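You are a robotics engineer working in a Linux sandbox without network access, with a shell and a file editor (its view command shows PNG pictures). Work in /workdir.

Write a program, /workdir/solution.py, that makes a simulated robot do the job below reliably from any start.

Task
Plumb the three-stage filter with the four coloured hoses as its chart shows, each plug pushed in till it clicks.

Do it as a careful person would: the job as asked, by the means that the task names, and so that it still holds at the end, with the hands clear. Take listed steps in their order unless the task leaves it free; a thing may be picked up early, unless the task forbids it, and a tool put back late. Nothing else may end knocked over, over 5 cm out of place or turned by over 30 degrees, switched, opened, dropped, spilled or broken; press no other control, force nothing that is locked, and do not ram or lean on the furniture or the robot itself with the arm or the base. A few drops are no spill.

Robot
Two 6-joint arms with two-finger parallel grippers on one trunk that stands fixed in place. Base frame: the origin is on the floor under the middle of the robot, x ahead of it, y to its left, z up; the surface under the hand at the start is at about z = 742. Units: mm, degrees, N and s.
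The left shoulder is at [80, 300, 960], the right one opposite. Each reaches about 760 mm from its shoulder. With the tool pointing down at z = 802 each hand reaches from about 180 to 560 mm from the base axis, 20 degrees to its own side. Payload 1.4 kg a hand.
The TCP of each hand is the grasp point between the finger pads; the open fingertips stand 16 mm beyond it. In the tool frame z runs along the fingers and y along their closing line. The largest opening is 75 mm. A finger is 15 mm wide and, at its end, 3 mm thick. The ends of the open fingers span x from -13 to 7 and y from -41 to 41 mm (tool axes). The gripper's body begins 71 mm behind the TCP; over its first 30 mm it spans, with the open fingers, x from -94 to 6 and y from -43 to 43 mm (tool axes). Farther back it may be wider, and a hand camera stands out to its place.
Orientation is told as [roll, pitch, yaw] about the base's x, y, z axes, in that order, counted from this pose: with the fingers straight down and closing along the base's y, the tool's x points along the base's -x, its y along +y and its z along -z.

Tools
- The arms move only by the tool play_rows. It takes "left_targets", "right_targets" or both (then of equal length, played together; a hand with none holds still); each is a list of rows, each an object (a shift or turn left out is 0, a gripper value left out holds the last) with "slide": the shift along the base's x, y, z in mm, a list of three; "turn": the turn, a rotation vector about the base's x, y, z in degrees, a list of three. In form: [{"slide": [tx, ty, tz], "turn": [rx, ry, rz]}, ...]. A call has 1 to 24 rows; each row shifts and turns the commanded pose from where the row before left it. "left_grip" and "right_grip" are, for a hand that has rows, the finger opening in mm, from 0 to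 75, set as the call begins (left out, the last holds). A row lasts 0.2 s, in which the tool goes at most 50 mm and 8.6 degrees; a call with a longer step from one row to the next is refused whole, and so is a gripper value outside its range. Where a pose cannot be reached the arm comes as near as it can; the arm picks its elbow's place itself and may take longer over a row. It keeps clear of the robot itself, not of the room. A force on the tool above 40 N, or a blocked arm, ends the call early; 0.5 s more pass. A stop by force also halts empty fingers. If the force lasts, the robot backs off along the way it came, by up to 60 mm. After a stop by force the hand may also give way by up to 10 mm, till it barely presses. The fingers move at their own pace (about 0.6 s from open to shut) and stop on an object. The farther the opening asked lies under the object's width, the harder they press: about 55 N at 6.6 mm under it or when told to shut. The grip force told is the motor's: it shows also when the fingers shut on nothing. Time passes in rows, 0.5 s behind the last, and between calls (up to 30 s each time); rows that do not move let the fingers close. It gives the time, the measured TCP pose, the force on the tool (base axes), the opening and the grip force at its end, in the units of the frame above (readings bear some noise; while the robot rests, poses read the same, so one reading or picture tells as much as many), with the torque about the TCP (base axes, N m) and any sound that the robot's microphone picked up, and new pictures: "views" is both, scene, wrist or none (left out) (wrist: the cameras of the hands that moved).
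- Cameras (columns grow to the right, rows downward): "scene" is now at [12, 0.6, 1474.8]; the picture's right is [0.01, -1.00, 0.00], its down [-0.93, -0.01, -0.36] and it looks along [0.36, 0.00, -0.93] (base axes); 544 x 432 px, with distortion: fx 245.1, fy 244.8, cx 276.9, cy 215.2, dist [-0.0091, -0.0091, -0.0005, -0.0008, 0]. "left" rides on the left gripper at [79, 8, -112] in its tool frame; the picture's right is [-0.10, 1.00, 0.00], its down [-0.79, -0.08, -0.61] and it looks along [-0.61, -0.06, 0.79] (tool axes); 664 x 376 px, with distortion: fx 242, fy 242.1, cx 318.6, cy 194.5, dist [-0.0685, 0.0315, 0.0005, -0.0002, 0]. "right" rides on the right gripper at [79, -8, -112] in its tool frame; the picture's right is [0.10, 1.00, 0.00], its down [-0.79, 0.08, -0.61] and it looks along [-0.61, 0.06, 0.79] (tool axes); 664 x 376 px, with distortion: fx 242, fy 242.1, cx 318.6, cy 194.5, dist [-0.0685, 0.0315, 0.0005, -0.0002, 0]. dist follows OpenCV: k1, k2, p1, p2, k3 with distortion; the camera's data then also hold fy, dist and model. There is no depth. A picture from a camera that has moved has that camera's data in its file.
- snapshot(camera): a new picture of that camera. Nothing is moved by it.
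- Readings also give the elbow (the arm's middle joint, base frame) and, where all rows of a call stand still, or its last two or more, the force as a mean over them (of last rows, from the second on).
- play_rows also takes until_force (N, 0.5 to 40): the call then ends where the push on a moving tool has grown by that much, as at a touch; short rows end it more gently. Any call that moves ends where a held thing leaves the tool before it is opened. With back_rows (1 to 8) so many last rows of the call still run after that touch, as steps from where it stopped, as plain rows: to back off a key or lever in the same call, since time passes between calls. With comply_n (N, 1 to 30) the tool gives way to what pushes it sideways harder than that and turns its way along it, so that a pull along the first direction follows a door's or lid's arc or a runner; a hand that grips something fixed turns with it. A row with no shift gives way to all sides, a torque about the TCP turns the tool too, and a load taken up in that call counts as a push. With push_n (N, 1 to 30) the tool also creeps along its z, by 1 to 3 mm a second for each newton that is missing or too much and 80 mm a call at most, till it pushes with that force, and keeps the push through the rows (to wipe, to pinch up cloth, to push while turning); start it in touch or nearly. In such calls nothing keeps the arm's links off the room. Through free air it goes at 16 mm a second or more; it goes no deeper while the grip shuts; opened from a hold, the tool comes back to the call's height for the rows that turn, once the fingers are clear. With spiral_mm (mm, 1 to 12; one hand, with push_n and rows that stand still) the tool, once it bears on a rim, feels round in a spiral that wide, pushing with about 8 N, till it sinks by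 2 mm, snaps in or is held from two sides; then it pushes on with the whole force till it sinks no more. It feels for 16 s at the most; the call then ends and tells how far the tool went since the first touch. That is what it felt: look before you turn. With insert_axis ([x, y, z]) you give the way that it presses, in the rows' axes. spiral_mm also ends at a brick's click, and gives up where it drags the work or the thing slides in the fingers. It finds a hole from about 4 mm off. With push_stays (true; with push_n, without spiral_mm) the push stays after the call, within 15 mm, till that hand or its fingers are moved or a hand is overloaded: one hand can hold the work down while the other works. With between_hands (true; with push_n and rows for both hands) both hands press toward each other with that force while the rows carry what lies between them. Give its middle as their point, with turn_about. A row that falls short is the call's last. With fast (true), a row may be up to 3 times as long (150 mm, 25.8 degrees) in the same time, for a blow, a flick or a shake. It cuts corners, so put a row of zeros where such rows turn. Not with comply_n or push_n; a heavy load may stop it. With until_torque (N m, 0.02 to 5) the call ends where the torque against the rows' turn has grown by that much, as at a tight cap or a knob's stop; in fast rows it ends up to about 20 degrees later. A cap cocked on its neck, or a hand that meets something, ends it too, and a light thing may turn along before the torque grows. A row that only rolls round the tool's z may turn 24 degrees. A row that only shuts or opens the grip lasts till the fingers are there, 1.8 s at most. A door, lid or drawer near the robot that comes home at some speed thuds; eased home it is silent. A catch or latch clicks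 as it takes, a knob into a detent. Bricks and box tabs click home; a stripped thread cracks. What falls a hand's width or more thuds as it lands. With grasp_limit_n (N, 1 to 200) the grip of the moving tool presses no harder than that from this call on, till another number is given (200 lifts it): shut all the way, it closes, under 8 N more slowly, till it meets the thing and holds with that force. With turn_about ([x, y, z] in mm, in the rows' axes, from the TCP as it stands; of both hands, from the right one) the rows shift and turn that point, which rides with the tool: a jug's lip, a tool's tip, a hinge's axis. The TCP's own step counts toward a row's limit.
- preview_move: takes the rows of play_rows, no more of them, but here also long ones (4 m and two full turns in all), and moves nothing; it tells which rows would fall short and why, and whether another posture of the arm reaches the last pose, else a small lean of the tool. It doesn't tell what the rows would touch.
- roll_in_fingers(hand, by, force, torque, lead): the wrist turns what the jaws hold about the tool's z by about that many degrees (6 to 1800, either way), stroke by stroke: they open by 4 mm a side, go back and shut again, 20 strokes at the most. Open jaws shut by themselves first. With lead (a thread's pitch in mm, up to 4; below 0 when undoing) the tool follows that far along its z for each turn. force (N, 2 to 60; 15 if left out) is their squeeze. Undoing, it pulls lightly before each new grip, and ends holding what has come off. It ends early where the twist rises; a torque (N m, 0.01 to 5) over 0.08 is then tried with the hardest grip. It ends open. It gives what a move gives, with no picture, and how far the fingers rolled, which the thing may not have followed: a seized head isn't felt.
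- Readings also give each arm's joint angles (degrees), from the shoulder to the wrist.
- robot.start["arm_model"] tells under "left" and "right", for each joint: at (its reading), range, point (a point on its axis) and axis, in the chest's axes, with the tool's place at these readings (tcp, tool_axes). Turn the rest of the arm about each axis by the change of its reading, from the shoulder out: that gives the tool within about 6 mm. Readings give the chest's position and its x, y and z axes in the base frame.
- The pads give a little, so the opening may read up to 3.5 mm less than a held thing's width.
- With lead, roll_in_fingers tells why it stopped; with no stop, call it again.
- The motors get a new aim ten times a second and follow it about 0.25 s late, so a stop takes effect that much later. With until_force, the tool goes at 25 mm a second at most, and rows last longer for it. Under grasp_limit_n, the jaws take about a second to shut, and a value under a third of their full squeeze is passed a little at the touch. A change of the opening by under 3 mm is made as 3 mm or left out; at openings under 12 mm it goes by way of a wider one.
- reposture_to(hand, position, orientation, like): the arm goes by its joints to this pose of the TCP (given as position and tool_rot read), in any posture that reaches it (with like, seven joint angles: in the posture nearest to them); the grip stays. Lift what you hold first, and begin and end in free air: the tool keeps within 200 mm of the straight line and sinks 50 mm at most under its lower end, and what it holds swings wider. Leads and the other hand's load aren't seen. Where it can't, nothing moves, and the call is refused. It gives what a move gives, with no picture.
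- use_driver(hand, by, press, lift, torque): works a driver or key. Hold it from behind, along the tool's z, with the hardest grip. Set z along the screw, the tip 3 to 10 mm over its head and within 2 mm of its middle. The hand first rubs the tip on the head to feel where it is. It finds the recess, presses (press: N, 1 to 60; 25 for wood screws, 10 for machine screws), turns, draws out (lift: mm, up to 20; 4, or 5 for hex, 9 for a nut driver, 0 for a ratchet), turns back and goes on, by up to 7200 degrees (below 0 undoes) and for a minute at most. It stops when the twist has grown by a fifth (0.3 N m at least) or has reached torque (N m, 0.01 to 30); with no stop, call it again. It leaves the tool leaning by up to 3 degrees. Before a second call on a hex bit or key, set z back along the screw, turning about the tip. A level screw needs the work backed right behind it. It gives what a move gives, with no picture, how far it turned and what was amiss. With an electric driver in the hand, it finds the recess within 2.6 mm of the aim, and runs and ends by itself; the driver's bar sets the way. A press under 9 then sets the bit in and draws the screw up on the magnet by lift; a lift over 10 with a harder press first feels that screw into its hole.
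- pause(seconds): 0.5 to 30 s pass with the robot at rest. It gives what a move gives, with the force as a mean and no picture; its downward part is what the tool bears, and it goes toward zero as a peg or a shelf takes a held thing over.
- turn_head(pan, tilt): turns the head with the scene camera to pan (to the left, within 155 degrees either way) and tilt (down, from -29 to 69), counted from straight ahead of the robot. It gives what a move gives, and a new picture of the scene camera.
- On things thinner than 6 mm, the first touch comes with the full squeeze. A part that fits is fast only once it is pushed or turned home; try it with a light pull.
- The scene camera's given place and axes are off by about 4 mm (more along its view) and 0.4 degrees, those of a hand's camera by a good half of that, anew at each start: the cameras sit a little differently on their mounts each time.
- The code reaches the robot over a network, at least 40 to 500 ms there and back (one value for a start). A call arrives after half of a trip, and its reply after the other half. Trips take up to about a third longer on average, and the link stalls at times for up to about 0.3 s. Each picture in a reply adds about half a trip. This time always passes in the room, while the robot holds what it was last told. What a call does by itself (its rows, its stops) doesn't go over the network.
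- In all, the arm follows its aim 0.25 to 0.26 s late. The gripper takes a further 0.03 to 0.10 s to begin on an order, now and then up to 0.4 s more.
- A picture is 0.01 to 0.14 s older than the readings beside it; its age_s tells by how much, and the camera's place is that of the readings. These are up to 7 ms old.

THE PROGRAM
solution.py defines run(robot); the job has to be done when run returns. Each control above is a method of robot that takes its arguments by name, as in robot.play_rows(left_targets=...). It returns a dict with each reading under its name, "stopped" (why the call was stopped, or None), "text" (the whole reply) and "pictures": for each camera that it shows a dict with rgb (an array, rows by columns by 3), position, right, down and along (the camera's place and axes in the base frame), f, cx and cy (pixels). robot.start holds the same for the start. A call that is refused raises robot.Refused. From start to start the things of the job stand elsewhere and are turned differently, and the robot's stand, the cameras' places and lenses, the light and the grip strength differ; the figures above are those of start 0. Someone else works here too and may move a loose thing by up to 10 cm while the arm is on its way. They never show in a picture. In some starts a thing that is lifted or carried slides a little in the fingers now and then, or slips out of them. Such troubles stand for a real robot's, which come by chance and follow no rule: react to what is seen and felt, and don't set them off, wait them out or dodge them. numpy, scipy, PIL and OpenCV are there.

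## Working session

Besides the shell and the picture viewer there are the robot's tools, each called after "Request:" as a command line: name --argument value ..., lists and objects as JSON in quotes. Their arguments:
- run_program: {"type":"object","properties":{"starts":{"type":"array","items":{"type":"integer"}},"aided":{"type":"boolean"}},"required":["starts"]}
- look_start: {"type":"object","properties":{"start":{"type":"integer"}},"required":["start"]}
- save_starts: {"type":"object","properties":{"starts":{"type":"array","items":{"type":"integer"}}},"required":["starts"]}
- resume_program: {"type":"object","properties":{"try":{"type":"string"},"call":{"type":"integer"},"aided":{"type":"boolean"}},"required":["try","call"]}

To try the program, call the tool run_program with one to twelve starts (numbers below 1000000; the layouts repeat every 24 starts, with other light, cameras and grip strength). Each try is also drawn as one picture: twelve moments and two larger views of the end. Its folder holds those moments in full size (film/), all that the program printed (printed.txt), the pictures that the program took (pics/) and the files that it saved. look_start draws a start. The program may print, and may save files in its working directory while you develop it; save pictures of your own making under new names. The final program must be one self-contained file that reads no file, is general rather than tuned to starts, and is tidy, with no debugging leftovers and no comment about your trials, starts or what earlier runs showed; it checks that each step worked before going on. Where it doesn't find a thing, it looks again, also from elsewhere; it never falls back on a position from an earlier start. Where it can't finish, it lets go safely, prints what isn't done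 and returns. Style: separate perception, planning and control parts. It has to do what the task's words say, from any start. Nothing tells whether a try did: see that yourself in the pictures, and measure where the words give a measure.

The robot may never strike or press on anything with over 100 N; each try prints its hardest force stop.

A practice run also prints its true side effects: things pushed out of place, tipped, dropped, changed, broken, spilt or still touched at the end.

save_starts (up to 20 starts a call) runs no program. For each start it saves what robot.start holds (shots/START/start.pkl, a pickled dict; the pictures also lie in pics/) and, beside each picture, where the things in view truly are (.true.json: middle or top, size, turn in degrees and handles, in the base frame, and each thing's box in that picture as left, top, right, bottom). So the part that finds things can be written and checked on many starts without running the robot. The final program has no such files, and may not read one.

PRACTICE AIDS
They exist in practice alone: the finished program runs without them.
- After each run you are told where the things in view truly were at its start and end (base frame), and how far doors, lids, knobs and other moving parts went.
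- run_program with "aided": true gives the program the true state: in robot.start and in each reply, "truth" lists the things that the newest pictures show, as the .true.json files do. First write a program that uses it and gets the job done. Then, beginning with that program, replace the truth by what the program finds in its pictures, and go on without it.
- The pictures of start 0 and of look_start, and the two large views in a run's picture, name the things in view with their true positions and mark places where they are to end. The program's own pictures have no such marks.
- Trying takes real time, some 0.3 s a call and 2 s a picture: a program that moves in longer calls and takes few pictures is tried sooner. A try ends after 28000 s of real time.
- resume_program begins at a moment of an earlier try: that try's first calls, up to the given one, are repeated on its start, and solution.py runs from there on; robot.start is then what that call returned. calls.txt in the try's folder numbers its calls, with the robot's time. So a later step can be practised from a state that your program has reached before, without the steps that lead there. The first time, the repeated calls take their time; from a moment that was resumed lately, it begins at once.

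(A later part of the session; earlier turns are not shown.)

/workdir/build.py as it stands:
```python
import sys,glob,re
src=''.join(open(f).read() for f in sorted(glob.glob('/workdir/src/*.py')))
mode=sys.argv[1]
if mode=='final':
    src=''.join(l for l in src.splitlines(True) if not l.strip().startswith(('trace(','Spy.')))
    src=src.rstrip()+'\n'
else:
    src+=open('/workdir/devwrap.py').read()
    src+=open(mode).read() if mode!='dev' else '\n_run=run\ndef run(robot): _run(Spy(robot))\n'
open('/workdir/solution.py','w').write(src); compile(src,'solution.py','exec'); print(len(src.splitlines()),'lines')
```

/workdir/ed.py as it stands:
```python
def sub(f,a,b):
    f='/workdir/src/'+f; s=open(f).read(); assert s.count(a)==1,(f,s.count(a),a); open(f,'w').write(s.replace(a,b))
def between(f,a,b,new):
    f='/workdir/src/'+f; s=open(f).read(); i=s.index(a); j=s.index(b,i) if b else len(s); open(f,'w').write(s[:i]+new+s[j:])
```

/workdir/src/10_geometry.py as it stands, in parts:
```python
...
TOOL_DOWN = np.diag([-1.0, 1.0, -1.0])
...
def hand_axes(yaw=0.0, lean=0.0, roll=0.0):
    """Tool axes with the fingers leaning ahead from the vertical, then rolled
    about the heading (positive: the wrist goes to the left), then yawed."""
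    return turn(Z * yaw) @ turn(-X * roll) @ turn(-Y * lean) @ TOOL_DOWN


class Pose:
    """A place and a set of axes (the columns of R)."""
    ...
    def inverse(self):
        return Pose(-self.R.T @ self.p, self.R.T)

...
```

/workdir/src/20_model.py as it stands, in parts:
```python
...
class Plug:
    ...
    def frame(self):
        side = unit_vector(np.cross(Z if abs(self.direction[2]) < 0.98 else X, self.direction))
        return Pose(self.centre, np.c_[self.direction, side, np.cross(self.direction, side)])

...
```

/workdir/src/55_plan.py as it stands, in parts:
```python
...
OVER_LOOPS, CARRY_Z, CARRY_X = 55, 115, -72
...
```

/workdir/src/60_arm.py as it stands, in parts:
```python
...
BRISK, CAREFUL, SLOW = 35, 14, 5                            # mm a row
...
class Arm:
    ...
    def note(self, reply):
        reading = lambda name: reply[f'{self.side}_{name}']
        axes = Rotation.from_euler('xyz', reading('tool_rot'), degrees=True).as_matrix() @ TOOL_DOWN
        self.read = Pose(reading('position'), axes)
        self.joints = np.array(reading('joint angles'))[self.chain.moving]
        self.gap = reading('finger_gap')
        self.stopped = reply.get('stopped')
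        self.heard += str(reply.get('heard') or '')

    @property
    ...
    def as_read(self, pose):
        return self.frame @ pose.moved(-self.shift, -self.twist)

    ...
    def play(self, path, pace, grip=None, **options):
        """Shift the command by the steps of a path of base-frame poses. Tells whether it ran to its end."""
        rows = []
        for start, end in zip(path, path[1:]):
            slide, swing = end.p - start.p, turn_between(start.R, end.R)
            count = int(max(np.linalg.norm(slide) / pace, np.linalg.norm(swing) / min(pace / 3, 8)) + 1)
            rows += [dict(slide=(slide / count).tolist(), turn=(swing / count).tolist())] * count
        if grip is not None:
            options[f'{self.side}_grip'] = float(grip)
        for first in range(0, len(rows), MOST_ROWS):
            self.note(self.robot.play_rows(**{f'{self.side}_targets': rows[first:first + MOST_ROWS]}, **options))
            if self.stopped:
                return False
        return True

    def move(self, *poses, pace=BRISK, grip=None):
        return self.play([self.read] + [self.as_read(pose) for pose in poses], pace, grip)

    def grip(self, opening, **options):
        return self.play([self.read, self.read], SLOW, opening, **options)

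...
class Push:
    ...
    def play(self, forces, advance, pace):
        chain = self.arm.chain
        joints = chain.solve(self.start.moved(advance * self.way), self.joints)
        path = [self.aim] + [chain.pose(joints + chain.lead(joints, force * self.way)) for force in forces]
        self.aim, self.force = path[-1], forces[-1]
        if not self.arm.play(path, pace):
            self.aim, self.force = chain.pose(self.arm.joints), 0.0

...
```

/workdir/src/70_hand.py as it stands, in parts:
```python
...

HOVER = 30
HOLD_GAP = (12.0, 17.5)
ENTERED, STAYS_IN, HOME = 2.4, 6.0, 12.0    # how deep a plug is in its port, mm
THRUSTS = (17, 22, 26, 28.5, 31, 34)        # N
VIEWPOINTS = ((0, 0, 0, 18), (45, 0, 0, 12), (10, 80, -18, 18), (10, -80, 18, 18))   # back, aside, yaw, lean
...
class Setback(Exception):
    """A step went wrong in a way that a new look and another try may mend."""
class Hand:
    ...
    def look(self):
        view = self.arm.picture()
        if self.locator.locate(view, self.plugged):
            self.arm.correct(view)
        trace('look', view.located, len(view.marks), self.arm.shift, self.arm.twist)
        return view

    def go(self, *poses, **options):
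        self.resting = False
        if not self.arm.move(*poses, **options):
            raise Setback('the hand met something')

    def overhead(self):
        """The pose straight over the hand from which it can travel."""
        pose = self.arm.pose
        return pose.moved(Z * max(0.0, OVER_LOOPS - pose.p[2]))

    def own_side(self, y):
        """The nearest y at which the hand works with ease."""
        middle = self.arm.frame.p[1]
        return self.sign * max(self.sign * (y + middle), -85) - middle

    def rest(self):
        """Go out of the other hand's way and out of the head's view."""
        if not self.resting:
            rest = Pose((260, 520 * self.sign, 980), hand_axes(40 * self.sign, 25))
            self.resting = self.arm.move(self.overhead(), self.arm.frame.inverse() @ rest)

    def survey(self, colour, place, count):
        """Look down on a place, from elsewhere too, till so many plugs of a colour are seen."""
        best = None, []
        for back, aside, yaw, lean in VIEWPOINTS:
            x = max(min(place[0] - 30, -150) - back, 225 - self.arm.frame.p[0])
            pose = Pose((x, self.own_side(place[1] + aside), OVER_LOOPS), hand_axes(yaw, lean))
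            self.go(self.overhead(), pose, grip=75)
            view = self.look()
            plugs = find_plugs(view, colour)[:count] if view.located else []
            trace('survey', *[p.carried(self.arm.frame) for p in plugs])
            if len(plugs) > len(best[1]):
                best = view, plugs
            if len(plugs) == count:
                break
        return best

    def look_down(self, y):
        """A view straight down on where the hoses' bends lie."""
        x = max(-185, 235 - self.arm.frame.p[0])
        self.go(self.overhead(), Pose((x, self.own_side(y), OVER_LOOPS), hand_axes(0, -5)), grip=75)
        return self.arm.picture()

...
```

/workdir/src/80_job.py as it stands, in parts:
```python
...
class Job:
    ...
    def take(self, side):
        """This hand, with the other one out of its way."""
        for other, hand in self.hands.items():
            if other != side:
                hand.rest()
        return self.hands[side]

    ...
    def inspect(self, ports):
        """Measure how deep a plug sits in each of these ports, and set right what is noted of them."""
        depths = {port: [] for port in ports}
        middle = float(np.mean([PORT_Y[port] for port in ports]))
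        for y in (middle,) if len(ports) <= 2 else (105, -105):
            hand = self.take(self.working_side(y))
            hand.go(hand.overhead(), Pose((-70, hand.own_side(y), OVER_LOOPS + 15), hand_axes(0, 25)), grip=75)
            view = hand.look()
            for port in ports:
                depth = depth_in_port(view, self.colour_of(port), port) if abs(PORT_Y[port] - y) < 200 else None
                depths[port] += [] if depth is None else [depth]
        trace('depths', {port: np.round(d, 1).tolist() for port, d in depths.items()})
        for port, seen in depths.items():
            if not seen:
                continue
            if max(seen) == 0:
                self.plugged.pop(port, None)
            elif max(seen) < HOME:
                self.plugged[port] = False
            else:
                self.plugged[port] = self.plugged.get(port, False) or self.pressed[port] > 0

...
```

```bash
cd /workdir && python - <<'E'
from ed import *
sub('60_arm.py',"""        self.stopped = reply.get('stopped')
""","""        self.stopped = reply.get('stopped')
        self.fell_short = 'out of reach' in reply.get('text', '')
""")
sub('60_arm.py',"""            if self.stopped:
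                return False
        return True

    def move(self, *poses, pace=BRISK, grip=None):
        return self.play([self.read] + [self.as_read(pose) for pose in poses], pace, grip)
""","""            if self.stopped or self.fell_short:
                return False
        return True

    def move(self, *poses, pace=BRISK, grip=None):
        \"\"\"Go by way of these poses; a corner that is out of reach is cut. Tells whether the hand arrived.\"\"\"
        for first in range(len(poses)):
            if self.play([self.read] + [self.as_read(pose) for pose in poses[first:]], pace, grip):
                return True
            if self.stopped:
                break
        return False
""")
sub('70_hand.py',"raise Setback('the hand met something')","raise Setback('the hand met something' if self.arm.stopped else 'a place is out of reach')")
sub('70_hand.py','''    def survey(self, colour, place, count):
        """Look down on a place, from elsewhere too, till so many plugs of a colour are seen."""
        best = None, []
        for back, aside, yaw, lean in VIEWPOINTS:
            x = max(min(place[0] - 30, -150) - back, 225 - self.arm.frame.p[0])
            pose = Pose((x, self.own_side(place[1] + aside), OVER_LOOPS), hand_axes(yaw, lean))
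            self.go(self.overhead(), pose, grip=75)
            view = self.look()
''','''    def go_to_look(self, x, y, yaw, lean, z=OVER_LOOPS):
        """Take the open hand over a place, leaning it more where the wrist asks for that."""
        x = max(x, NEAREST_LOOK - self.arm.frame.p[0])
        poses = [Pose((x, self.own_side(y), z), hand_axes(yaw, lean + more)) for more in range(0, 30, 3)]
        self.go(self.overhead(), next(filter(self.arm.reaches, poses), poses[-1]), grip=75)

    def survey(self, colour, place, count):
        """Look down on a place, from elsewhere too, till so many plugs of a colour are seen."""
        best = None, []
        for back, aside, yaw, lean in VIEWPOINTS:
            self.go_to_look(min(place[0] - 30, -150) - back, place[1] + aside, yaw, lean)
            view = self.look()
''')
sub('70_hand.py','''        x = max(-185, 235 - self.arm.frame.p[0])
        self.go(self.overhead(), Pose((x, self.own_side(y), OVER_LOOPS), hand_axes(0, -5)), grip=75)
''','''        self.go_to_look(-185, y, 0, -5)
''')
sub('70_hand.py',"HOVER = 30\n","HOVER, NEAREST_LOOK = 30, 228\n")
sub('70_hand.py',"ENTERED, STAYS_IN, HOME = 2.4, 6.0, 12.0    # how deep a plug is in its port, mm","ENTERED, STAYS_IN, NEARLY_HOME, HOME = 2.4, 6.0, 10.5, 12.0     # how deep a plug is in its port, mm")
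sub('80_job.py',"hand.go(hand.overhead(), Pose((-70, hand.own_side(y), OVER_LOOPS + 15), hand_axes(0, 25)), grip=75)","hand.go_to_look(-70, y, 0, 25, OVER_LOOPS + 15)")
sub('80_job.py',"""            elif max(seen) < HOME:
""","""            elif max(seen) < (NEARLY_HOME if self.plugged.get(port) else HOME):
""")
sub('80_job.py','''        for other, hand in self.hands.items():
            if other != side:
                hand.rest()
        return''','''        if not all(hand.rest() for other, hand in self.hands.items() if other != side):
            raise Setback('the other hand is in the way')
        return''')
sub('70_hand.py','''        """Go out of the other hand's way and out of the head's view."""
        if not self.resting:
            rest = Pose((260, 520 * self.sign, 980), hand_axes(40 * self.sign, 25))
            self.resting = self.arm.move(self.overhead(), self.arm.frame.inverse() @ rest)
''','''        """Go out of the other hand's way and out of the head's view. Tells whether it got there."""
        if not self.resting:
            rest = self.arm.frame.inverse() @ Pose((260, 520 * self.sign, 980), hand_axes(40 * self.sign, 25))
            self.resting = self.arm.move(self.overhead(), rest) or self.arm.swing_to(rest)
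        return self.resting
''')
sub('60_arm.py','''    def grip(self''','''    def swing_to(self, pose):
        """Go by the joints, where the straight way is barred. Tells whether the hand arrived."""
        end = self.as_read(pose)
        angles = Rotation.from_matrix(end.R @ TOOL_DOWN.T).as_euler('xyz', degrees=True)
        try:
            self.note(self.robot.reposture_to(hand=self.side, position=end.p.tolist(), orientation=angles.tolist()))
        except self.robot.Refused:
            return False
        return not self.stopped

    def grip(self''')
E
python build.py dev; cat src/50_plugs.py
```

```text
1873 lines
# ---------------------------------------------------------------- perception: plugs


def outline(view, frame, points, spacing):
    """Points (plug's frame) on the outline of a convex part, with the outward normals in the picture."""
    pixels = view.project(frame.out(points))
    order = cv2.convexHull(pixels.astype(np.float32), returnPoints=False).ravel()
    order = np.r_[order, order[0]]
    run = np.r_[0, np.cumsum(np.linalg.norm(np.diff(pixels[order], axis=0), axis=1))]
    stations = np.linspace(0, run[-1], int(np.clip(run[-1] / spacing, 12, 70)), endpoint=False)
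    along = lambda table, at: np.stack([np.interp(at % run[-1], run, column) for column in table[order].T], axis=1)
    tangent = along(pixels, stations + 1) - along(pixels, stations - 1)
    normals = tangent[:, ::-1] * (1, -1) / np.maximum(np.linalg.norm(tangent, axis=1, keepdims=True), 1e-6)
    if np.sum(normals * (along(pixels, stations) - pixels.mean(axis=0))) < 0:
        normals = -normals
    return along(points, stations), normals


def covered_by(view, frame, points, pixels, margin):
    hull = cv2.convexHull(view.project(frame.out(points)).astype(np.float32))
    return np.array([cv2.pointPolygonTest(hull, (float(u), float(v)), True) > -margin for u, v in pixels])


def colour_edges(view, colour, inner, lines):
    """Along lines of pixels, how strongly each step looks like the border of a coloured body.
    The colour's purity has to fall there, which tells the border from the edge of a shadow."""
    rgb = sample(view.balanced, lines).mean(axis=0)
    purity = sample(view.purity(colour), lines).mean(axis=0)
    purity = np.minimum(purity / max(0.8 * np.median(sample(view.purity(colour), inner)), 0.18), 1)
    leaves = np.clip(1.4 * (purity[:, :-8] - purity[:, 8:]) - 0.2, 0, 1)
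    contrast = np.linalg.norm(rgb[:, 2:-6] - rgb[:, 6:-2], axis=2)
    return (0.25 + 0.75 * leaves) * contrast / (1 + contrast / 70)


def white_edges(view, lines):
    white = sample(view.white, lines).mean(axis=0)
    return white[:, 2:-6] - white[:, 6:-2]


def edges_of(view, colour, plug, reach):
    """Where the picture shows the plug's outline: model points, normals, pixels and weights."""
    frame = plug.frame()
    from_ahead = (view.pose.p - plug.centre) @ plug.direction > 0
    steps = np.arange(-reach - 2.5, reach + 2.6, 0.5)
    offsets = steps[4:-4]
    inner = view.project(np.array([plug.at(s) for s in range(-17, 8, 2)]))
    parts = []
    for points in (BODY_POINTS, STEM_POINTS):
        local, normals = outline(view, frame, points, 2.0)
        pixels = view.project(frame.out(local))
        keep = view.inside(pixels, reach + 2)
        keep &= sample(view.hidden.astype(np.float32), pixels - normals) < 0.5
        if points is STEM_POINTS:
            keep &= ~covered_by(view, frame, BODY_POINTS, pixels, 1.5)
        else:
            keep &= ~covered_by(view, frame, NECK_POINTS, pixels, 1.5)
            if from_ahead:
                keep &= ~covered_by(view, frame, STEM_POINTS, pixels, 1.5)
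        if not keep.any():
            continue
        local, normals, pixels = local[keep], normals[keep], pixels[keep]
        across, tangents = steps[:, None] * normals[:, None], normals[:, ::-1] * (1, -1)
        lines = np.array([(pixels + t * tangents)[:, None] + across for t in (-0.7, 0, 0.7)])
        fall = colour_edges(view, colour, inner, lines) if points is BODY_POINTS else white_edges(view, lines)
        best = np.argmax((fall * np.exp(-0.5 * (offsets / (1.2 * reach)) ** 2))[:, 1:-1], axis=1) + 1
        before, peak, after = (fall[np.arange(len(best)), best + k] for k in (-1, 0, 1))
        shift = np.clip(0.5 * (before - after) / np.minimum(before - 2 * peak + after, -1e-3), -1, 1)
        weight = np.clip((peak - 4) / 22, 0, 1) * (1.0 if points is BODY_POINTS else 0.7)
        parts.append((local, normals, pixels + (offsets[best] + 0.5 * shift)[:, None] * normals, weight))
    return [np.concatenate(column) for column in zip(*parts)] if parts else None


def fit_plug(views, colour, plug, belief, reaches=(5, 3, 2, 2)):
    """Lay the plug's outline on its edges in the views. belief(plug) gives the weighted
    misfits against what is known otherwise. The score is the part of the outline that fits."""
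    for reach in reaches:
        seen = [(view, edges_of(view, colour, plug, reach)) for view in views]
        seen = [(view, edges) for view, edges in seen if edges is not None]
        if sum(len(edges[0]) for _, edges in seen) < 8:
            return Plug(plug.centre, plug.direction, 0.0)
        start = plug.frame()
        placed = lambda v: Pose(start.p + v[:3], start.R @ turn((0, v[3], v[4])))

        def offsets(frame):
            return np.concatenate([np.sum((view.project(frame.out(local)) - pixels) * normals, axis=1)
                                   for view, (local, normals, pixels, _) in seen])

        weights = np.concatenate([edges[3] for _, edges in seen])
        slack = 0.3 * reach

        def misfit(v):
            frame = placed(v)
            off = offsets(frame) / slack
            return np.r_[weights * np.sign(off) * np.sqrt(np.log1p(off ** 2)), belief(Plug(frame.p, frame.R[:, 0]))]

        frame = placed(least_squares(misfit, np.zeros(5), method='lm', max_nfev=60).x)
        plug = Plug(frame.p, frame.R[:, 0], float(np.mean((np.abs(offsets(frame)) < 1.0) & (weights > 0.15))))
    return plug


def resting_height(rise):
    """Height over the table of the middle of a plug that touches it at this rise (degrees)."""
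    return -Plug(np.zeros(3), heading(0, rise)).lowest()


def on_table(plug):
    """Belief for a plug that lies on the table, or on a hose there."""
    lift = plug.lowest() - TABLE_Z
    rise = angles_of(plug.direction)[1]
    return np.array([lift / (1.0 if lift < 0 else 2.0), rise / 20])


def likeness(view, share, centres, directions):
    """How much the picture looks like a plug at each of many places (about 1 at best)."""
    sight = centres - view.pose.p
    sight /= np.linalg.norm(sight, axis=1, keepdims=True)
    side = np.cross(sight, directions)
    sine = np.maximum(np.linalg.norm(side, axis=1, keepdims=True), 1e-3)
    side /= sine
    ahead = np.cross(side, sight)

    def mean(image, places):
        """Places are (along the axis, to the side, further along as the picture shows it)."""
        a, b, c = np.array(places, float).T[:, None, :, None]
        points = centres[:, None] + a * directions[:, None] + b * side[:, None] + c * ahead[:, None]
        return sample(image, view.project(points)).mean(axis=1)

    inner = mean(share, [(s, w, 0) for s in (-15, -9, -3, 3, 7) for w in (-5.5, 0, 5.5)])
    flanks = mean(share, [(s, w, 0) for s in (-14, -4, 6) for w in (-11, 11)])
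    neck = mean(share, [(s, w, -5) for s in (-24, -29) for w in (-7, 7)])
    hose = mean(share, [(s, 0, -3) for s in (-24, -30)])
    front = mean(share, [(14, w, 5) for w in (-5, 0, 5)] + [(22, 0, 5)])
    stem = mean(view.white, [(17, 0, 2), (20, 0, 1.5)])
    beside = mean(view.white, [(19, -8, 2), (19, 8, 2), (24, 0, 7)])
    bright = np.clip((stem - beside) / (0.5 * beside + 15), -0.3, 1)
    return 0.75 * inner - 0.25 * flanks - 0.25 * neck + 0.1 * hose - 0.35 * front + 0.25 * bright


def table_zone(view):
    """Pixels that show the table in front of the filter, or things low over it."""
    grid = np.stack(np.meshgrid(np.arange(0, view.width, 4), np.arange(0, view.height, 4)), axis=-1)
    points = view.at_height(grid.reshape(-1, 2), TABLE_Z + BODY_R)
    good = (points[:, 0] < 12) & (np.linalg.norm(points - view.pose.p, axis=1) < 520)
    zone = np.kron(good.reshape(grid.shape[:2]), np.ones((4, 4), bool))[:view.height, :view.width]
    return zone & ~view.hidden


def find_plugs(view, colour):
    """Plugs of one colour that lie on the table or rest on it with their stems."""
    share = view.share(colour)
    solid = cv2.morphologyEx((share > 0.5).astype(np.uint8), cv2.MORPH_CLOSE, np.ones((3, 3), np.uint8))
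    thickness = cv2.distanceTransform(solid, cv2.DIST_L2, 5) * table_zone(view)
    rows, columns = np.nonzero((thickness >= cv2.dilate(thickness, np.ones((3, 3), np.uint8))) & (thickness > 2))
    if not len(rows):
        return []
    pixels = np.c_[columns, rows].astype(float)
    spots = view.at_height(pixels, TABLE_Z + BODY_R)
    radii = thickness[rows, columns] * view.pose.into(spots)[:, 2] / view.focal[0]
    seeds = []
    for k in np.argsort(-radii):
        apart = all(np.linalg.norm(pixels[k] - pixels[j]) > thickness[rows[k], columns[k]] for j in seeds)
        if 5.0 < radii[k] < 19 and apart and len(seeds) < 14:
            seeds.append(k)
    ways = [(heading(yaw, rise), resting_height(rise), abs(rise))
            for yaw in range(0, 360, 10) for rise in (0, -16, -32)]
    directions, heights, tilts = (np.array(column) for column in zip(*ways))
    guesses = []
    for k in seeds:
        ray = view.rays(pixels[k])[0]
        for along in (-13, -8, -4, 0, 5):
            z = TABLE_Z + heights + along * directions[:, 2]
            centres = view.pose.p + ray * ((z - view.pose.p[2]) / ray[2])[:, None] - along * directions
            scores = likeness(view, share, centres, directions) - 0.001 * tilts
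            best = int(np.argmax(scores))
            guesses.append(Plug(centres[best], directions[best], scores[best]))
    plugs, tried = [], []
    for guess in sorted(guesses, key=lambda g: -g.score):
        if guess.score < 0.45 or len(tried) >= 6:
            break
        if any(plug_gap(guess, other) < 11 for other in plugs + tried):
            continue
        tried.append(guess)
        plug = fit_plug([view], colour, guess, on_table)
        look = likeness(view, share, plug.centre[None], plug.direction[None])[0]
        if plug.score > 0.45 and look > 0.5 and all(plug_gap(plug, other) > 11 for other in plugs):
            plugs.append(Plug(plug.centre, plug.direction, plug.score * look))
    return sorted(plugs, key=lambda p: -p.score)


def plug_gap(a, b):
    """The least distance between the axes of two plugs' bodies."""
    one, other = (np.array([p.at(s) for s in (-15, -10, -5, 0, 5)]) for p in (a, b))
    return np.linalg.norm(one[:, None] - other, axis=2).min()


def refine_plug(views, colour, plug):
    """A plug on the table as several views of known place show it together."""
    return fit_plug(views, colour, plug, lambda p: on_table(p) * (0.5, 1), (7, 4, 3, 2, 2))


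def room_beside(view, plug, colours):
    """Free distance from a plug's axis to the next hose or plug, on its left and on its right."""
    taken = np.max([view.share(colour) for colour in colours], axis=0)
    frame = plug.frame()
    own = np.zeros(taken.shape, np.uint8)
    for points in (BODY_POINTS, HOSE_START_POINTS):
        cv2.fillConvexPoly(own, cv2.convexHull(np.round(view.project(frame.out(points))).astype(np.int32)), 1)
    taken[cv2.dilate(own, np.ones((3, 3), np.uint8)) > 0] = 0
    widths = np.arange(BODY_R + 1, 36)
    room = []
    for side in (1, -1):
        points = [[(s, side * w, -2) for s in range(-22, 0, 3)] for w in widths]
        blocked = (sample(taken, view.project(frame.out(points))) > 0.5).sum(axis=1) >= 2
        room.append(widths[np.argmax(blocked)] if blocked.any() else widths[-1])
    return tuple(room)


def fit_held(view, colour, tool, held):
    """The plug between the fingers, in tool axes. One view hardly shows how far off its tip is, so that is kept."""
    expected = held.carried(tool)
    sight = unit_vector(expected.at(TIP) - view.pose.p)

    def belief(plug):
        off = plug.at(TIP) - expected.at(TIP)
        return np.r_[off / 5, off @ sight / 0.2, plug.direction @ tool.R[:, 1] / 0.02,
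                     (plug.direction - expected.direction) / 0.12]

    hidden, view.hidden = view.hidden, np.zeros_like(view.hidden)
    plug = fit_plug([view], colour, expected, belief, (7, 5, 3, 2, 2))
    view.hidden = hidden
    return plug.carried(tool.inverse())


def find_held(view, colour, tool, held):
    """Like fit_held, but it also finds a plug that has slid or tipped between the fingers."""
    best = fit_held(view, colour, tool, held)
    if best.score < 0.6:
        up = np.cross(held.direction, Y)
        for along, lift, tilt in ((0, 4, 0), (0, -4, 0), (0, 0, 14), (0, 0, -14), (7, 0, 0), (-7, 0, 0),
                                  (0, 0, 28), (0, 0, -28)):
            direction = turn(Y * tilt) @ held.direction
            guess = Plug(held.at(GRASP_AT + along) + lift * up - GRASP_AT * direction, direction)
            other = fit_held(view, colour, tool, guess)
            if other.score > best.score + 0.1:
                best = other
    return best


def plug_in_port(port, depth=TIP - SHOULDER):
    return Plug((depth - TIP, PORT_Y[port], 0), X)


def depth_in_port(view, colour, port):
    """How deep a plug of this colour is in a port: 0 where there is none, None where the view doesn't tell."""
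    home = plug_in_port(port)
    pixels = view.project(np.array([home.at(s) + w * Y for s in (-16, -9, -2, 4) for w in (-3, 0, 3)]))
    if not view.located or not view.inside(pixels, 6).all() or sample(view.hidden.astype(np.float32), pixels).any():
        return None
    if sample(view.share(colour), pixels).mean() < 0.4:
        return 0.0
    belief = lambda p: np.r_[(p.at(SHOULDER) - home.at(SHOULDER)) / (5, 0.5, 0.5), (p.direction - X) / 0.04]
    plug = fit_plug([view], colour, home, belief)
    return plug.at(TIP)[0] if plug.score > 0.5 else None
```

Request:
run_program --starts '[26,27,29,30,31,34,37,38,39,40]' --aided true

```text
start 26: the program ran to its end; ended at 598 s after 375 calls; force stops 0; side effects: none; picture: runs/018_start26/film.png
truly, at the start (base frame, mm): red hose middle [320.0, -53.0, 746.0]; red hose plug middle [415.0, -21.0, 749.0], turned 92.0 degrees; red hose plug middle [417.0, -81.0, 749.0], turned 92.0 degrees; yellow hose middle [291.0, 185.0, 746.0]; yellow hose plug middle [390.0, 205.0, 749.0], turned 84.0 degrees; yellow hose plug middle [384.0, 145.0, 749.0], turned 84.0 degrees; green hose middle [236.0, -143.0, 746.0]; green hose plug middle [335.0, -125.0, 749.0], turned 83.0 degrees; green hose plug middle [328.0, -184.0, 749.0], turned 83.0 degrees; blue hose middle [264.0, 43.0, 746.0]; blue hose plug middle [361.0, 73.0, 749.0], turned 90.0 degrees; blue hose plug middle [361.0, 13.0, 749.0], turned 90.0 degrees; scaled disc middle [365.0, -375.0, 750.0], turned -90.0 degrees; knurled nut middle [425.0, -505.0, 890.0], turned -90.0 degrees; spray guard middle [425.0, -505.0, 872.0], turned -90.0 degrees; black disc middle [425.0, -505.0, 868.0], turned -90.0 degrees
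truly, at the end (base frame, mm): red hose middle [370.0, 168.0, 860.0]; red hose plug middle [466.0, 200.0, 870.0], turned 89.0 degrees; red hose plug middle [466.0, 137.0, 869.0], turned 90.0 degrees; yellow hose middle [370.0, 62.0, 860.0]; yellow hose plug middle [466.0, 93.0, 870.0], turned 90.0 degrees; yellow hose plug middle [466.0, 32.0, 870.0], turned 90.0 degrees; green hose middle [370.0, -43.0, 860.0]; green hose plug middle [466.0, -12.0, 870.0], turned 90.0 degrees; green hose plug middle [465.0, -73.0, 870.0], turned 90.0 degrees; blue hose middle [370.0, -149.0, 859.0]; blue hose plug middle [466.0, -117.0, 869.0], turned 90.0 degrees; blue hose plug middle [466.0, -180.0, 870.0], turned 91.0 degrees; knurled nut middle [425.0, -505.0, 890.0], turned -90.0 degrees; spray guard middle [425.0, -505.0, 872.0], turned -90.0 degrees; black disc middle [425.0, -505.0, 868.0], turned -90.0 degrees; scrap tray middle [335.0, -650.0, 756.0], turned -90.0 degrees

start 27: the program ran to its end; ended at 853 s after 460 calls; force stops 1, the hardest at 40 N; side effects: none; picture: runs/018_start27/film.png
truly, at the start (base frame, mm): red hose middle [297.0, -60.0, 746.0]; red hose plug middle [372.0, 7.0, 749.0], turned 115.0 degrees; red hose plug middle [397.0, -47.0, 749.0], turned 115.0 degrees; yellow hose middle [314.0, 170.0, 746.0]; yellow hose plug middle [381.0, 246.0, 749.0], turned 121.0 degrees; yellow hose plug middle [412.0, 195.0, 749.0], turned 121.0 degrees; green hose middle [324.0, -144.0, 746.0]; green hose plug middle [421.0, -115.0, 749.0], turned 90.0 degrees; green hose plug middle [421.0, -175.0, 749.0], turned 90.0 degrees; blue hose middle [294.0, 77.0, 746.0]; blue hose plug middle [377.0, 136.0, 749.0], turned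 108.0 degrees; blue hose plug middle [395.0, 78.0, 749.0], turned 108.0 degrees; scaled disc middle [365.0, -325.0, 750.0], turned -90.0 degrees; knurled nut middle [425.0, -455.0, 890.0], turned -90.0 degrees; spray guard middle [425.0, -455.0, 872.0], turned -90.0 degrees; black disc middle [425.0, -455.0, 868.0], turned -90.0 degrees
truly, at the end (base frame, mm): red hose middle [370.0, 217.0, 860.0]; red hose plug middle [466.0, 250.0, 870.0], turned 91.0 degrees; red hose plug middle [466.0, 187.0, 870.0], turned 90.0 degrees; yellow hose middle [370.0, 112.0, 859.0]; yellow hose plug middle [466.0, 143.0, 870.0], turned 90.0 degrees; yellow hose plug middle [466.0, 82.0, 870.0], turned 90.0 degrees; green hose middle [371.0, 9.0, 859.0]; green hose plug middle [466.0, 38.0, 869.0], turned 90.0 degrees; green hose plug middle [466.0, -23.0, 870.0], turned 90.0 degrees; blue hose middle [370.0, -98.0, 859.0]; blue hose plug middle [466.0, -67.0, 869.0], turned 90.0 degrees; blue hose plug middle [466.0, -130.0, 870.0], turned 90.0 degrees; knurled nut middle [425.0, -455.0, 890.0], turned -90.0 degrees; spray guard middle [425.0, -455.0, 872.0], turned -90.0 degrees; black disc middle [425.0, -455.0, 868.0], turned -90.0 degrees; scrap tray middle [335.0, -600.0, 756.0], turned -90.0 degrees

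start 29: the program ran to its end; ended at 785 s after 411 calls; force stops 0; side effects: none; picture: runs/018_start29/film.png
truly, at the start (base frame, mm): red hose middle [333.0, 0.0, 746.0]; red hose plug middle [429.0, 37.0, 749.0], turned 95.0 degrees; red hose plug middle [429.0, -22.0, 749.0], turned 96.0 degrees; yellow hose middle [324.0, 220.0, 746.0]; yellow hose plug middle [422.0, 249.0, 749.0], turned 89.0 degrees; yellow hose plug middle [420.0, 189.0, 749.0], turned 89.0 degrees; green hose middle [260.0, -74.0, 746.0]; green hose plug middle [344.0, -117.0, 749.0], turned 47.0 degrees; green hose plug middle [337.0, -134.0, 749.0], turned 67.0 degrees; blue hose middle [263.0, 120.0, 746.0]; blue hose plug middle [364.0, 116.0, 749.0], turned 71.0 degrees; blue hose plug middle [345.0, 60.0, 749.0], turned 71.0 degrees; scaled disc middle [365.0, -325.0, 750.0], turned -90.0 degrees; knurled nut middle [425.0, -455.0, 890.0], turned -90.0 degrees; spray guard middle [425.0, -455.0, 872.0], turned -90.0 degrees; black disc middle [425.0, -455.0, 868.0], turned -90.0 degrees
truly, at the end (base frame, mm): red hose middle [371.0, 218.0, 859.0]; red hose plug middle [466.0, 250.0, 870.0], turned 90.0 degrees; red hose plug middle [466.0, 187.0, 869.0], turned 90.0 degrees; yellow hose middle [370.0, 111.0, 859.0]; yellow hose plug middle [466.0, 143.0, 870.0], turned 91.0 degrees; yellow hose plug middle [466.0, 82.0, 869.0], turned 90.0 degrees; green hose middle [370.0, 8.0, 859.0]; green hose plug middle [466.0, 38.0, 870.0], turned 90.0 degrees; green hose plug middle [466.0, -23.0, 869.0], turned 90.0 degrees; blue hose middle [370.0, -98.0, 859.0]; blue hose plug middle [466.0, -67.0, 870.0], turned 90.0 degrees; blue hose plug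 middle [465.0, -130.0, 869.0], turned 91.0 degrees; knurled nut middle [425.0, -455.0, 890.0], turned -90.0 degrees; spray guard middle [425.0, -455.0, 872.0], turned -90.0 degrees; black disc middle [425.0, -455.0, 868.0], turned -90.0 degrees; scrap tray middle [335.0, -600.0, 756.0], turned -90.0 degrees

start 30: the program ran to its end; ended at 663 s after 358 calls; force stops 0; side effects: none; picture: runs/018_start30/film.png
truly, at the start (base frame, mm): red hose middle [265.0, -3.0, 746.0]; red hose plug middle [366.0, 4.0, 749.0], turned 76.0 degrees; red hose plug middle [352.0, -55.0, 749.0], turned 77.0 degrees; yellow hose middle [254.0, 181.0, 747.0]; yellow hose plug middle [340.0, 228.0, 751.0], turned -45.0 degrees; yellow hose plug middle [317.0, 255.0, 751.0], turned -57.0 degrees; green hose middle [312.0, -156.0, 746.0]; green hose plug middle [409.0, -127.0, 749.0], turned 89.0 degrees; green hose plug middle [409.0, -187.0, 749.0], turned 89.0 degrees; blue hose middle [310.0, 107.0, 746.0]; blue hose plug middle [407.0, 103.0, 749.0], turned 71.0 degrees; blue hose plug middle [400.0, 66.0, 749.0], turned 81.0 degrees; scaled disc middle [365.0, -375.0, 750.0], turned -90.0 degrees; knurled nut middle [425.0, -505.0, 890.0], turned -90.0 degrees; spray guard middle [425.0, -505.0, 872.0], turned -90.0 degrees; black disc middle [425.0, -505.0, 868.0], turned -90.0 degrees
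truly, at the end (base frame, mm): red hose middle [371.0, 168.0, 859.0]; red hose plug middle [466.0, 200.0, 870.0], turned 90.0 degrees; red hose plug middle [466.0, 137.0, 870.0], turned 90.0 degrees; yellow hose middle [370.0, 63.0, 867.0]; yellow hose plug middle [466.0, 32.0, 869.0], turned -90.0 degrees; yellow hose plug middle [466.0, 93.0, 870.0], turned -90.0 degrees; green hose middle [370.0, -43.0, 861.0]; green hose plug middle [466.0, -12.0, 870.0], turned 91.0 degrees; green hose plug middle [466.0, -73.0, 870.0], turned 90.0 degrees; blue hose middle [371.0, -148.0, 859.0]; blue hose plug middle [466.0, -117.0, 869.0], turned 90.0 degrees; blue hose plug middle [466.0, -180.0, 870.0], turned 90.0 degrees; knurled nut middle [425.0, -505.0, 890.0], turned -90.0 degrees; spray guard middle [425.0, -505.0, 872.0], turned -90.0 degrees; black disc middle [425.0, -505.0, 868.0], turned -90.0 degrees; scrap tray middle [335.0, -650.0, 756.0], turned -90.0 degrees

start 31: the program ran to its end; ended at 744 s after 394 calls; force stops 0; side effects: none; picture: runs/018_start31/film.png
truly, at the start (base frame, mm): red hose middle [288.0, -67.0, 746.0]; red hose plug middle [389.0, -73.0, 749.0], turned 69.0 degrees; red hose plug middle [368.0, -129.0, 749.0], turned 69.0 degrees; yellow hose middle [237.0, 117.0, 746.0]; yellow hose plug middle [326.0, 167.0, 749.0], turned 102.0 degrees; yellow hose plug middle [338.0, 108.0, 749.0], turned 102.0 degrees; green hose middle [324.0, -187.0, 746.0]; green hose plug middle [425.0, -178.0, 749.0], turned 78.0 degrees; green hose plug middle [412.0, -236.0, 749.0], turned 78.0 degrees; blue hose middle [299.0, 37.0, 746.0]; blue hose plug middle [400.0, 42.0, 749.0], turned 75.0 degrees; blue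 hose plug middle [385.0, -16.0, 749.0], turned 76.0 degrees; scaled disc middle [365.0, -425.0, 750.0], turned -90.0 degrees; spray guard middle [425.0, -555.0, 872.0], turned -90.0 degrees; short divider middle [615.0, 463.0, 771.0], turned 0.0 degrees; long divider middle [615.0, 497.0, 771.0], turned 0.0 degrees
truly, at the end (base frame, mm): red hose middle [371.0, 118.0, 859.0]; red hose plug middle [466.0, 150.0, 870.0], turned 90.0 degrees; red hose plug middle [466.0, 87.0, 870.0], turned 90.0 degrees; yellow hose middle [370.0, 12.0, 860.0]; yellow hose plug middle [466.0, 43.0, 870.0], turned 91.0 degrees; yellow hose plug middle [466.0, -18.0, 869.0], turned 90.0 degrees; green hose middle [370.0, -92.0, 860.0]; green hose plug middle [466.0, -62.0, 870.0], turned 90.0 degrees; green hose plug middle [466.0, -123.0, 869.0], turned 90.0 degrees; blue hose middle [371.0, -198.0, 857.0]; blue hose plug middle [466.0, -167.0, 869.0], turned 90.0 degrees; blue hose plug middle [466.0, -230.0, 869.0], turned 91.0 degrees; knurled nut middle [425.0, -555.0, 890.0], turned -90.0 degrees; spray guard middle [425.0, -555.0, 872.0], turned -90.0 degrees; black disc middle [425.0, -555.0, 868.0], turned -90.0 degrees; scaled disc middle [365.0, -425.0, 750.0], turned -90.0 degrees

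start 34: the program ran to its end; ended at 627 s after 391 calls; force stops 0; side effects: none; picture: runs/018_start34/film.png
truly, at the start (base frame, mm): red hose middle [267.0, -44.0, 746.0]; red hose plug middle [368.0, -30.0, 749.0], turned 81.0 degrees; red hose plug middle [356.0, -89.0, 749.0], turned 81.0 degrees; yellow hose middle [289.0, 161.0, 746.0]; yellow hose plug middle [379.0, 207.0, 749.0], turned 99.0 degrees; yellow hose plug middle [389.0, 148.0, 749.0], turned 99.0 degrees; green hose middle [262.0, -186.0, 746.0]; green hose plug middle [356.0, -149.0, 749.0], turned 94.0 degrees; green hose plug middle [361.0, -208.0, 749.0], turned 94.0 degrees; blue hose middle [267.0, 36.0, 746.0]; blue hose plug middle [362.0, 69.0, 749.0], turned 91.0 degrees; blue hose plug middle [366.0, 9.0, 749.0], turned 91.0 degrees; scaled disc middle [365.0, -375.0, 750.0], turned -90.0 degrees; knurled nut middle [425.0, -505.0, 890.0], turned -90.0 degrees; spray guard middle [425.0, -505.0, 872.0], turned -90.0 degrees; black disc middle [425.0, -505.0, 868.0], turned -90.0 degrees
truly, at the end (base frame, mm): red hose middle [371.0, 169.0, 859.0]; red hose plug middle [466.0, 200.0, 870.0], turned 89.0 degrees; red hose plug middle [466.0, 137.0, 869.0], turned 90.0 degrees; yellow hose middle [370.0, 62.0, 859.0]; yellow hose plug middle [466.0, 93.0, 870.0], turned 90.0 degrees; yellow hose plug middle [466.0, 32.0, 869.0], turned 90.0 degrees; green hose middle [370.0, -42.0, 859.0]; green hose plug middle [466.0, -12.0, 870.0], turned 90.0 degrees; green hose plug middle [466.0, -73.0, 869.0], turned 90.0 degrees; blue hose middle [370.0, -149.0, 859.0]; blue hose plug middle [466.0, -117.0, 869.0], turned 90.0 degrees; blue hose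 plug middle [466.0, -180.0, 870.0], turned 91.0 degrees; knurled nut middle [425.0, -505.0, 890.0], turned -90.0 degrees; spray guard middle [425.0, -505.0, 872.0], turned -90.0 degrees; black disc middle [425.0, -505.0, 868.0], turned -90.0 degrees; scrap tray middle [335.0, -650.0, 756.0], turned -90.0 degrees

start 37: the program ran to its end; ended at 660 s after 393 calls; force stops 0; side effects: none; picture: runs/018_start37/film.png
truly, at the start (base frame, mm): red hose middle [265.0, -53.0, 746.0]; red hose plug middle [363.0, -33.0, 749.0], turned 87.0 degrees; red hose plug middle [359.0, -75.0, 749.0], turned 95.0 degrees; yellow hose middle [254.0, 184.0, 746.0]; yellow hose plug middle [350.0, 217.0, 749.0], turned 92.0 degrees; yellow hose plug middle [352.0, 157.0, 749.0], turned 92.0 degrees; green hose middle [321.0, -135.0, 746.0]; green hose plug middle [421.0, -147.0, 749.0], turned 65.0 degrees; green hose plug middle [397.0, -202.0, 749.0], turned 66.0 degrees; blue hose middle [301.0, 84.0, 746.0]; blue hose plug middle [403.0, 87.0, 749.0], turned 74.0 degrees; blue hose plug middle [386.0, 29.0, 749.0], turned 74.0 degrees; scaled disc middle [365.0, -375.0, 750.0], turned -90.0 degrees; spray guard middle [425.0, -505.0, 872.0], turned -90.0 degrees; black disc middle [425.0, -505.0, 868.0], turned -90.0 degrees; short divider middle [615.0, 513.0, 771.0], turned 0.0 degrees
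truly, at the end (base frame, mm): red hose middle [371.0, 168.0, 858.0]; red hose plug middle [466.0, 200.0, 869.0], turned 90.0 degrees; red hose plug middle [466.0, 137.0, 869.0], turned 90.0 degrees; yellow hose middle [370.0, 61.0, 859.0]; yellow hose plug middle [466.0, 93.0, 870.0], turned 90.0 degrees; yellow hose plug middle [466.0, 32.0, 870.0], turned 90.0 degrees; green hose middle [370.0, -43.0, 860.0]; green hose plug middle [466.0, -12.0, 870.0], turned 91.0 degrees; green hose plug middle [466.0, -73.0, 869.0], turned 90.0 degrees; blue hose middle [370.0, -148.0, 860.0]; blue hose plug middle [466.0, -117.0, 869.0], turned 90.0 degrees; blue hose plug middle [466.0, -180.0, 870.0], turned 90.0 degrees; knurled nut middle [425.0, -505.0, 890.0], turned -90.0 degrees; spray guard middle [425.0, -505.0, 872.0], turned -90.0 degrees; black disc middle [425.0, -505.0, 868.0], turned -90.0 degrees; scaled disc middle [365.0, -375.0, 750.0], turned -90.0 degrees
Trying again: the fingers hold no plug (opening 0 mm).

start 38: the program ran to its end; ended at 643 s after 414 calls; force stops 0; side effects: none; picture: runs/018_start38/film.png
truly, at the start (base frame, mm): red hose middle [283.0, -50.0, 746.0]; red hose plug middle [371.0, 0.0, 749.0], turned 102.0 degrees; red hose plug middle [384.0, -59.0, 749.0], turned 102.0 degrees; yellow hose middle [304.0, 203.0, 746.0]; yellow hose plug middle [405.0, 201.0, 749.0], turned 71.0 degrees; yellow hose plug middle [386.0, 144.0, 749.0], turned 71.0 degrees; green hose middle [321.0, -158.0, 746.0]; green hose plug middle [418.0, -130.0, 749.0], turned 89.0 degrees; green hose plug middle [417.0, -190.0, 749.0], turned 89.0 degrees; blue hose middle [333.0, 66.0, 746.0]; blue hose plug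 middle [428.0, 103.0, 749.0], turned 94.0 degrees; blue hose plug middle [432.0, 43.0, 749.0], turned 94.0 degrees; scaled disc middle [365.0, -375.0, 750.0], turned -90.0 degrees; knurled nut middle [425.0, -505.0, 890.0], turned -90.0 degrees; spray guard middle [425.0, -505.0, 872.0], turned -90.0 degrees; black disc middle [425.0, -505.0, 868.0], turned -90.0 degrees
truly, at the end (base frame, mm): red hose middle [371.0, 167.0, 859.0]; red hose plug middle [466.0, 200.0, 870.0], turned 90.0 degrees; red hose plug middle [466.0, 137.0, 869.0], turned 90.0 degrees; yellow hose middle [370.0, 61.0, 859.0]; yellow hose plug middle [466.0, 93.0, 870.0], turned 90.0 degrees; yellow hose plug middle [466.0, 32.0, 870.0], turned 90.0 degrees; green hose middle [370.0, -43.0, 859.0]; green hose plug middle [466.0, -12.0, 870.0], turned 90.0 degrees; green hose plug middle [466.0, -73.0, 869.0], turned 90.0 degrees; blue hose middle [370.0, -148.0, 860.0]; blue hose plug middle [466.0, -117.0, 869.0], turned 90.0 degrees; blue hose plug middle [466.0, -180.0, 870.0], turned 90.0 degrees; knurled nut middle [425.0, -505.0, 890.0], turned -90.0 degrees; spray guard middle [425.0, -505.0, 872.0], turned -90.0 degrees; black disc middle [425.0, -505.0, 868.0], turned -90.0 degrees; scrap tray middle [335.0, -650.0, 756.0], turned -90.0 degrees

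start 39: the program ran to its end; ended at 607 s after 379 calls; force stops 0; side effects: none; picture: runs/018_start39/film.png
truly, at the start (base frame, mm): red hose middle [306.0, -98.0, 746.0]; red hose plug middle [401.0, -62.0, 749.0], turned 94.0 degrees; red hose plug middle [404.0, -122.0, 749.0], turned 94.0 degrees; yellow hose middle [246.0, 139.0, 746.0]; yellow hose plug middle [347.0, 148.0, 749.0], turned 78.0 degrees; yellow hose plug middle [334.0, 90.0, 749.0], turned 78.0 degrees; green hose middle [286.0, -200.0, 746.0]; green hose plug middle [379.0, -161.0, 749.0], turned 96.0 degrees; green hose plug middle [385.0, -220.0, 749.0], turned 96.0 degrees; blue hose middle [278.0, 33.0, 746.0]; blue hose plug middle [379.0, 41.0, 749.0], turned 77.0 degrees; blue hose plug middle [366.0, -17.0, 749.0], turned 77.0 degrees; scaled disc middle [365.0, -425.0, 750.0], turned -90.0 degrees; spray guard middle [425.0, -555.0, 872.0], turned -90.0 degrees; short divider middle [615.0, 463.0, 771.0], turned 0.0 degrees; long divider middle [615.0, 497.0, 771.0], turned 0.0 degrees
truly, at the end (base frame, mm): red hose middle [370.0, 118.0, 860.0]; red hose plug middle [466.0, 150.0, 870.0], turned 90.0 degrees; red hose plug middle [466.0, 87.0, 870.0], turned 90.0 degrees; yellow hose middle [370.0, 12.0, 860.0]; yellow hose plug middle [466.0, 43.0, 870.0], turned 90.0 degrees; yellow hose plug middle [466.0, -18.0, 870.0], turned 90.0 degrees; green hose middle [370.0, -93.0, 859.0]; green hose plug middle [466.0, -62.0, 870.0], turned 90.0 degrees; green hose plug middle [466.0, -123.0, 869.0], turned 90.0 degrees; blue hose middle [370.0, -198.0, 859.0]; blue hose plug middle [466.0, -167.0, 869.0], turned 90.0 degrees; blue hose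 plug middle [466.0, -230.0, 870.0], turned 90.0 degrees; knurled nut middle [425.0, -555.0, 890.0], turned -90.0 degrees; spray guard middle [425.0, -555.0, 872.0], turned -90.0 degrees; black disc middle [425.0, -555.0, 868.0], turned -90.0 degrees; scaled disc middle [365.0, -425.0, 750.0], turned -90.0 degrees

start 40: the program ran to its end; ended at 753 s after 430 calls; force stops 2, the hardest at 40 N; side effects: none; picture: runs/018_start40/film.png
truly, at the start (base frame, mm): red hose middle [293.0, -21.0, 746.0]; red hose plug middle [391.0, 4.0, 749.0], turned 87.0 degrees; red hose plug middle [388.0, -56.0, 749.0], turned 87.0 degrees; yellow hose middle [261.0, 184.0, 746.0]; yellow hose plug middle [347.0, 236.0, 749.0], turned 104.0 degrees; yellow hose plug middle [362.0, 178.0, 749.0], turned 103.0 degrees; green hose middle [320.0, -238.0, 745.0]; green hose plug middle [396.0, -172.0, 749.0], turned 114.0 degrees; green hose plug middle [421.0, -227.0, 750.0], turned 114.0 degrees; blue hose middle [278.0, 104.0, 746.0]; blue hose plug middle [380.0, 116.0, 749.0], turned 80.0 degrees; blue hose plug middle [367.0, 57.0, 749.0], turned 79.0 degrees; scaled disc middle [365.0, -375.0, 750.0], turned -90.0 degrees; knurled nut middle [425.0, -505.0, 890.0], turned -90.0 degrees; spray guard middle [425.0, -505.0, 872.0], turned -90.0 degrees; black disc middle [425.0, -505.0, 868.0], turned -90.0 degrees
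truly, at the end (base frame, mm): red hose middle [370.0, 167.0, 860.0]; red hose plug middle [466.0, 200.0, 870.0], turned 91.0 degrees; red hose plug middle [466.0, 137.0, 869.0], turned 90.0 degrees; yellow hose middle [370.0, 62.0, 860.0]; yellow hose plug middle [466.0, 93.0, 870.0], turned 91.0 degrees; yellow hose plug middle [466.0, 32.0, 869.0], turned 90.0 degrees; green hose middle [370.0, -42.0, 859.0]; green hose plug middle [466.0, -12.0, 870.0], turned 90.0 degrees; green hose plug middle [466.0, -73.0, 869.0], turned 90.0 degrees; blue hose middle [371.0, -149.0, 858.0]; blue hose plug middle [466.0, -117.0, 869.0], turned 90.0 degrees; blue hose plug middle [466.0, -180.0, 869.0], turned 91.0 degrees; knurled nut middle [425.0, -505.0, 890.0], turned -90.0 degrees; spray guard middle [425.0, -505.0, 872.0], turned -90.0 degrees; black disc middle [425.0, -505.0, 868.0], turned -90.0 degrees; scrap tray middle [335.0, -650.0, 756.0], turned -90.0 degrees
```

```bash
cd /workdir; cp -r src keep/src_04; python grips.py runs/018_start* | grep -E "^runs|!!|THUD|LOST|False|34" | grep -vE "L34.*IN . True$" | cut -c1-170; for d in runs/018_start*; do grep -HnE "passed its limit|thud|SHORT|left the tool" $d/log.txt | cut -c5-190; done
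```

```text
runs/018_start26
l x -60 yaw   2 rise   1 L35 R  0 first -12.2/ 2.6/L34 gap 14.6
runs/018_start27
r x-110 yaw -14 rise   1 L35 R  0 first -11.5/ 1.4/L34 gap 14.5
r x-113 yaw  14 rise   2 L35 R  0 first -12.3/ 4.0/L33 gap 15.0 touched  -7.5/ 1.7/L34 17 22 26 28.5 31 34 IN 6 False 17 22 26* PRESSED 6 True
runs/018_start29
runs/018_start30
l x-134 yaw  45 rise   5 L35 R  0 first -11.9/ 1.3/L35 gap 14.4 touched -14.5/ 2.6/L33 17 22 26* IN 3 True
runs/018_start31
runs/018_start34
r x-118 yaw   5 rise   0 L35 R  0 first -11.9/ 1.9/L34 gap 14.6
r x -82 yaw  42 rise -31 L42 R 10 first -12.6/ 0.2/L41 gap 14.9 touched -12.1/-0.9/L41 17 22 26 28.5 31 34* IN 4 True
runs/018_start37
l x -94 yaw  53 rise -25 L28 R  0 !! the fingers hold no plug (opening 0 mm).
runs/018_start38
runs/018_start39
runs/018_start40
r x -97 yaw -10 rise   3 L35 R  0 first -11.9/ 7.0/L35 gap 15.0 touched -10.4/ 6.0/L34 17 22 26 28.5 31 34 IN 6 False 17 22 26* PRESSED 6 True
l x-113 yaw  13 rise   2 L35 R  0 first -11.1/ 0.1/L36 gap 15.0 touched  -8.5/-1.0/L36 17 22 26 28.5 31 34 IN 3 False 17 22 26* PRESSED 3 True
l x-102 yaw  -7 rise  -3 L35 R  0 first -11.9/-0.7/L37 gap 15.0 touched -11.0/-1.0/L34 17 22 26 28.5 31 34 IN 1 False 17 22 26* PRESSED 1 True
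/018_start27/log.txt:710:403 739.0 r 24 [448.1, -70.1, 880.2] [-2.5, -28.8, 3.9] F [-1.3, 0.5, -3.8] gap 14.8 56.3 stopped in row 8 (right hand): the force on the tool passed its limit a
/018_start40/log.txt:493:277 482.9 l 24 [456.6, 39.6, 873.9] [-1.2, -29.5, 4.4] F [-4.7, 4.0, -1.6] gap 15.0 54.5 stopped in row 9 (left hand): the force on the tool passed its limit at 
/018_start40/log.txt:654:369 645.5 l 24 [453.0, 141.7, 874.2] [-1.2, -26.8, 4.6] F [-3.0, 0.7, -5.1] gap 15.0 53.9 stopped in row 9 (left hand): the force on the tool passed its limit at
```

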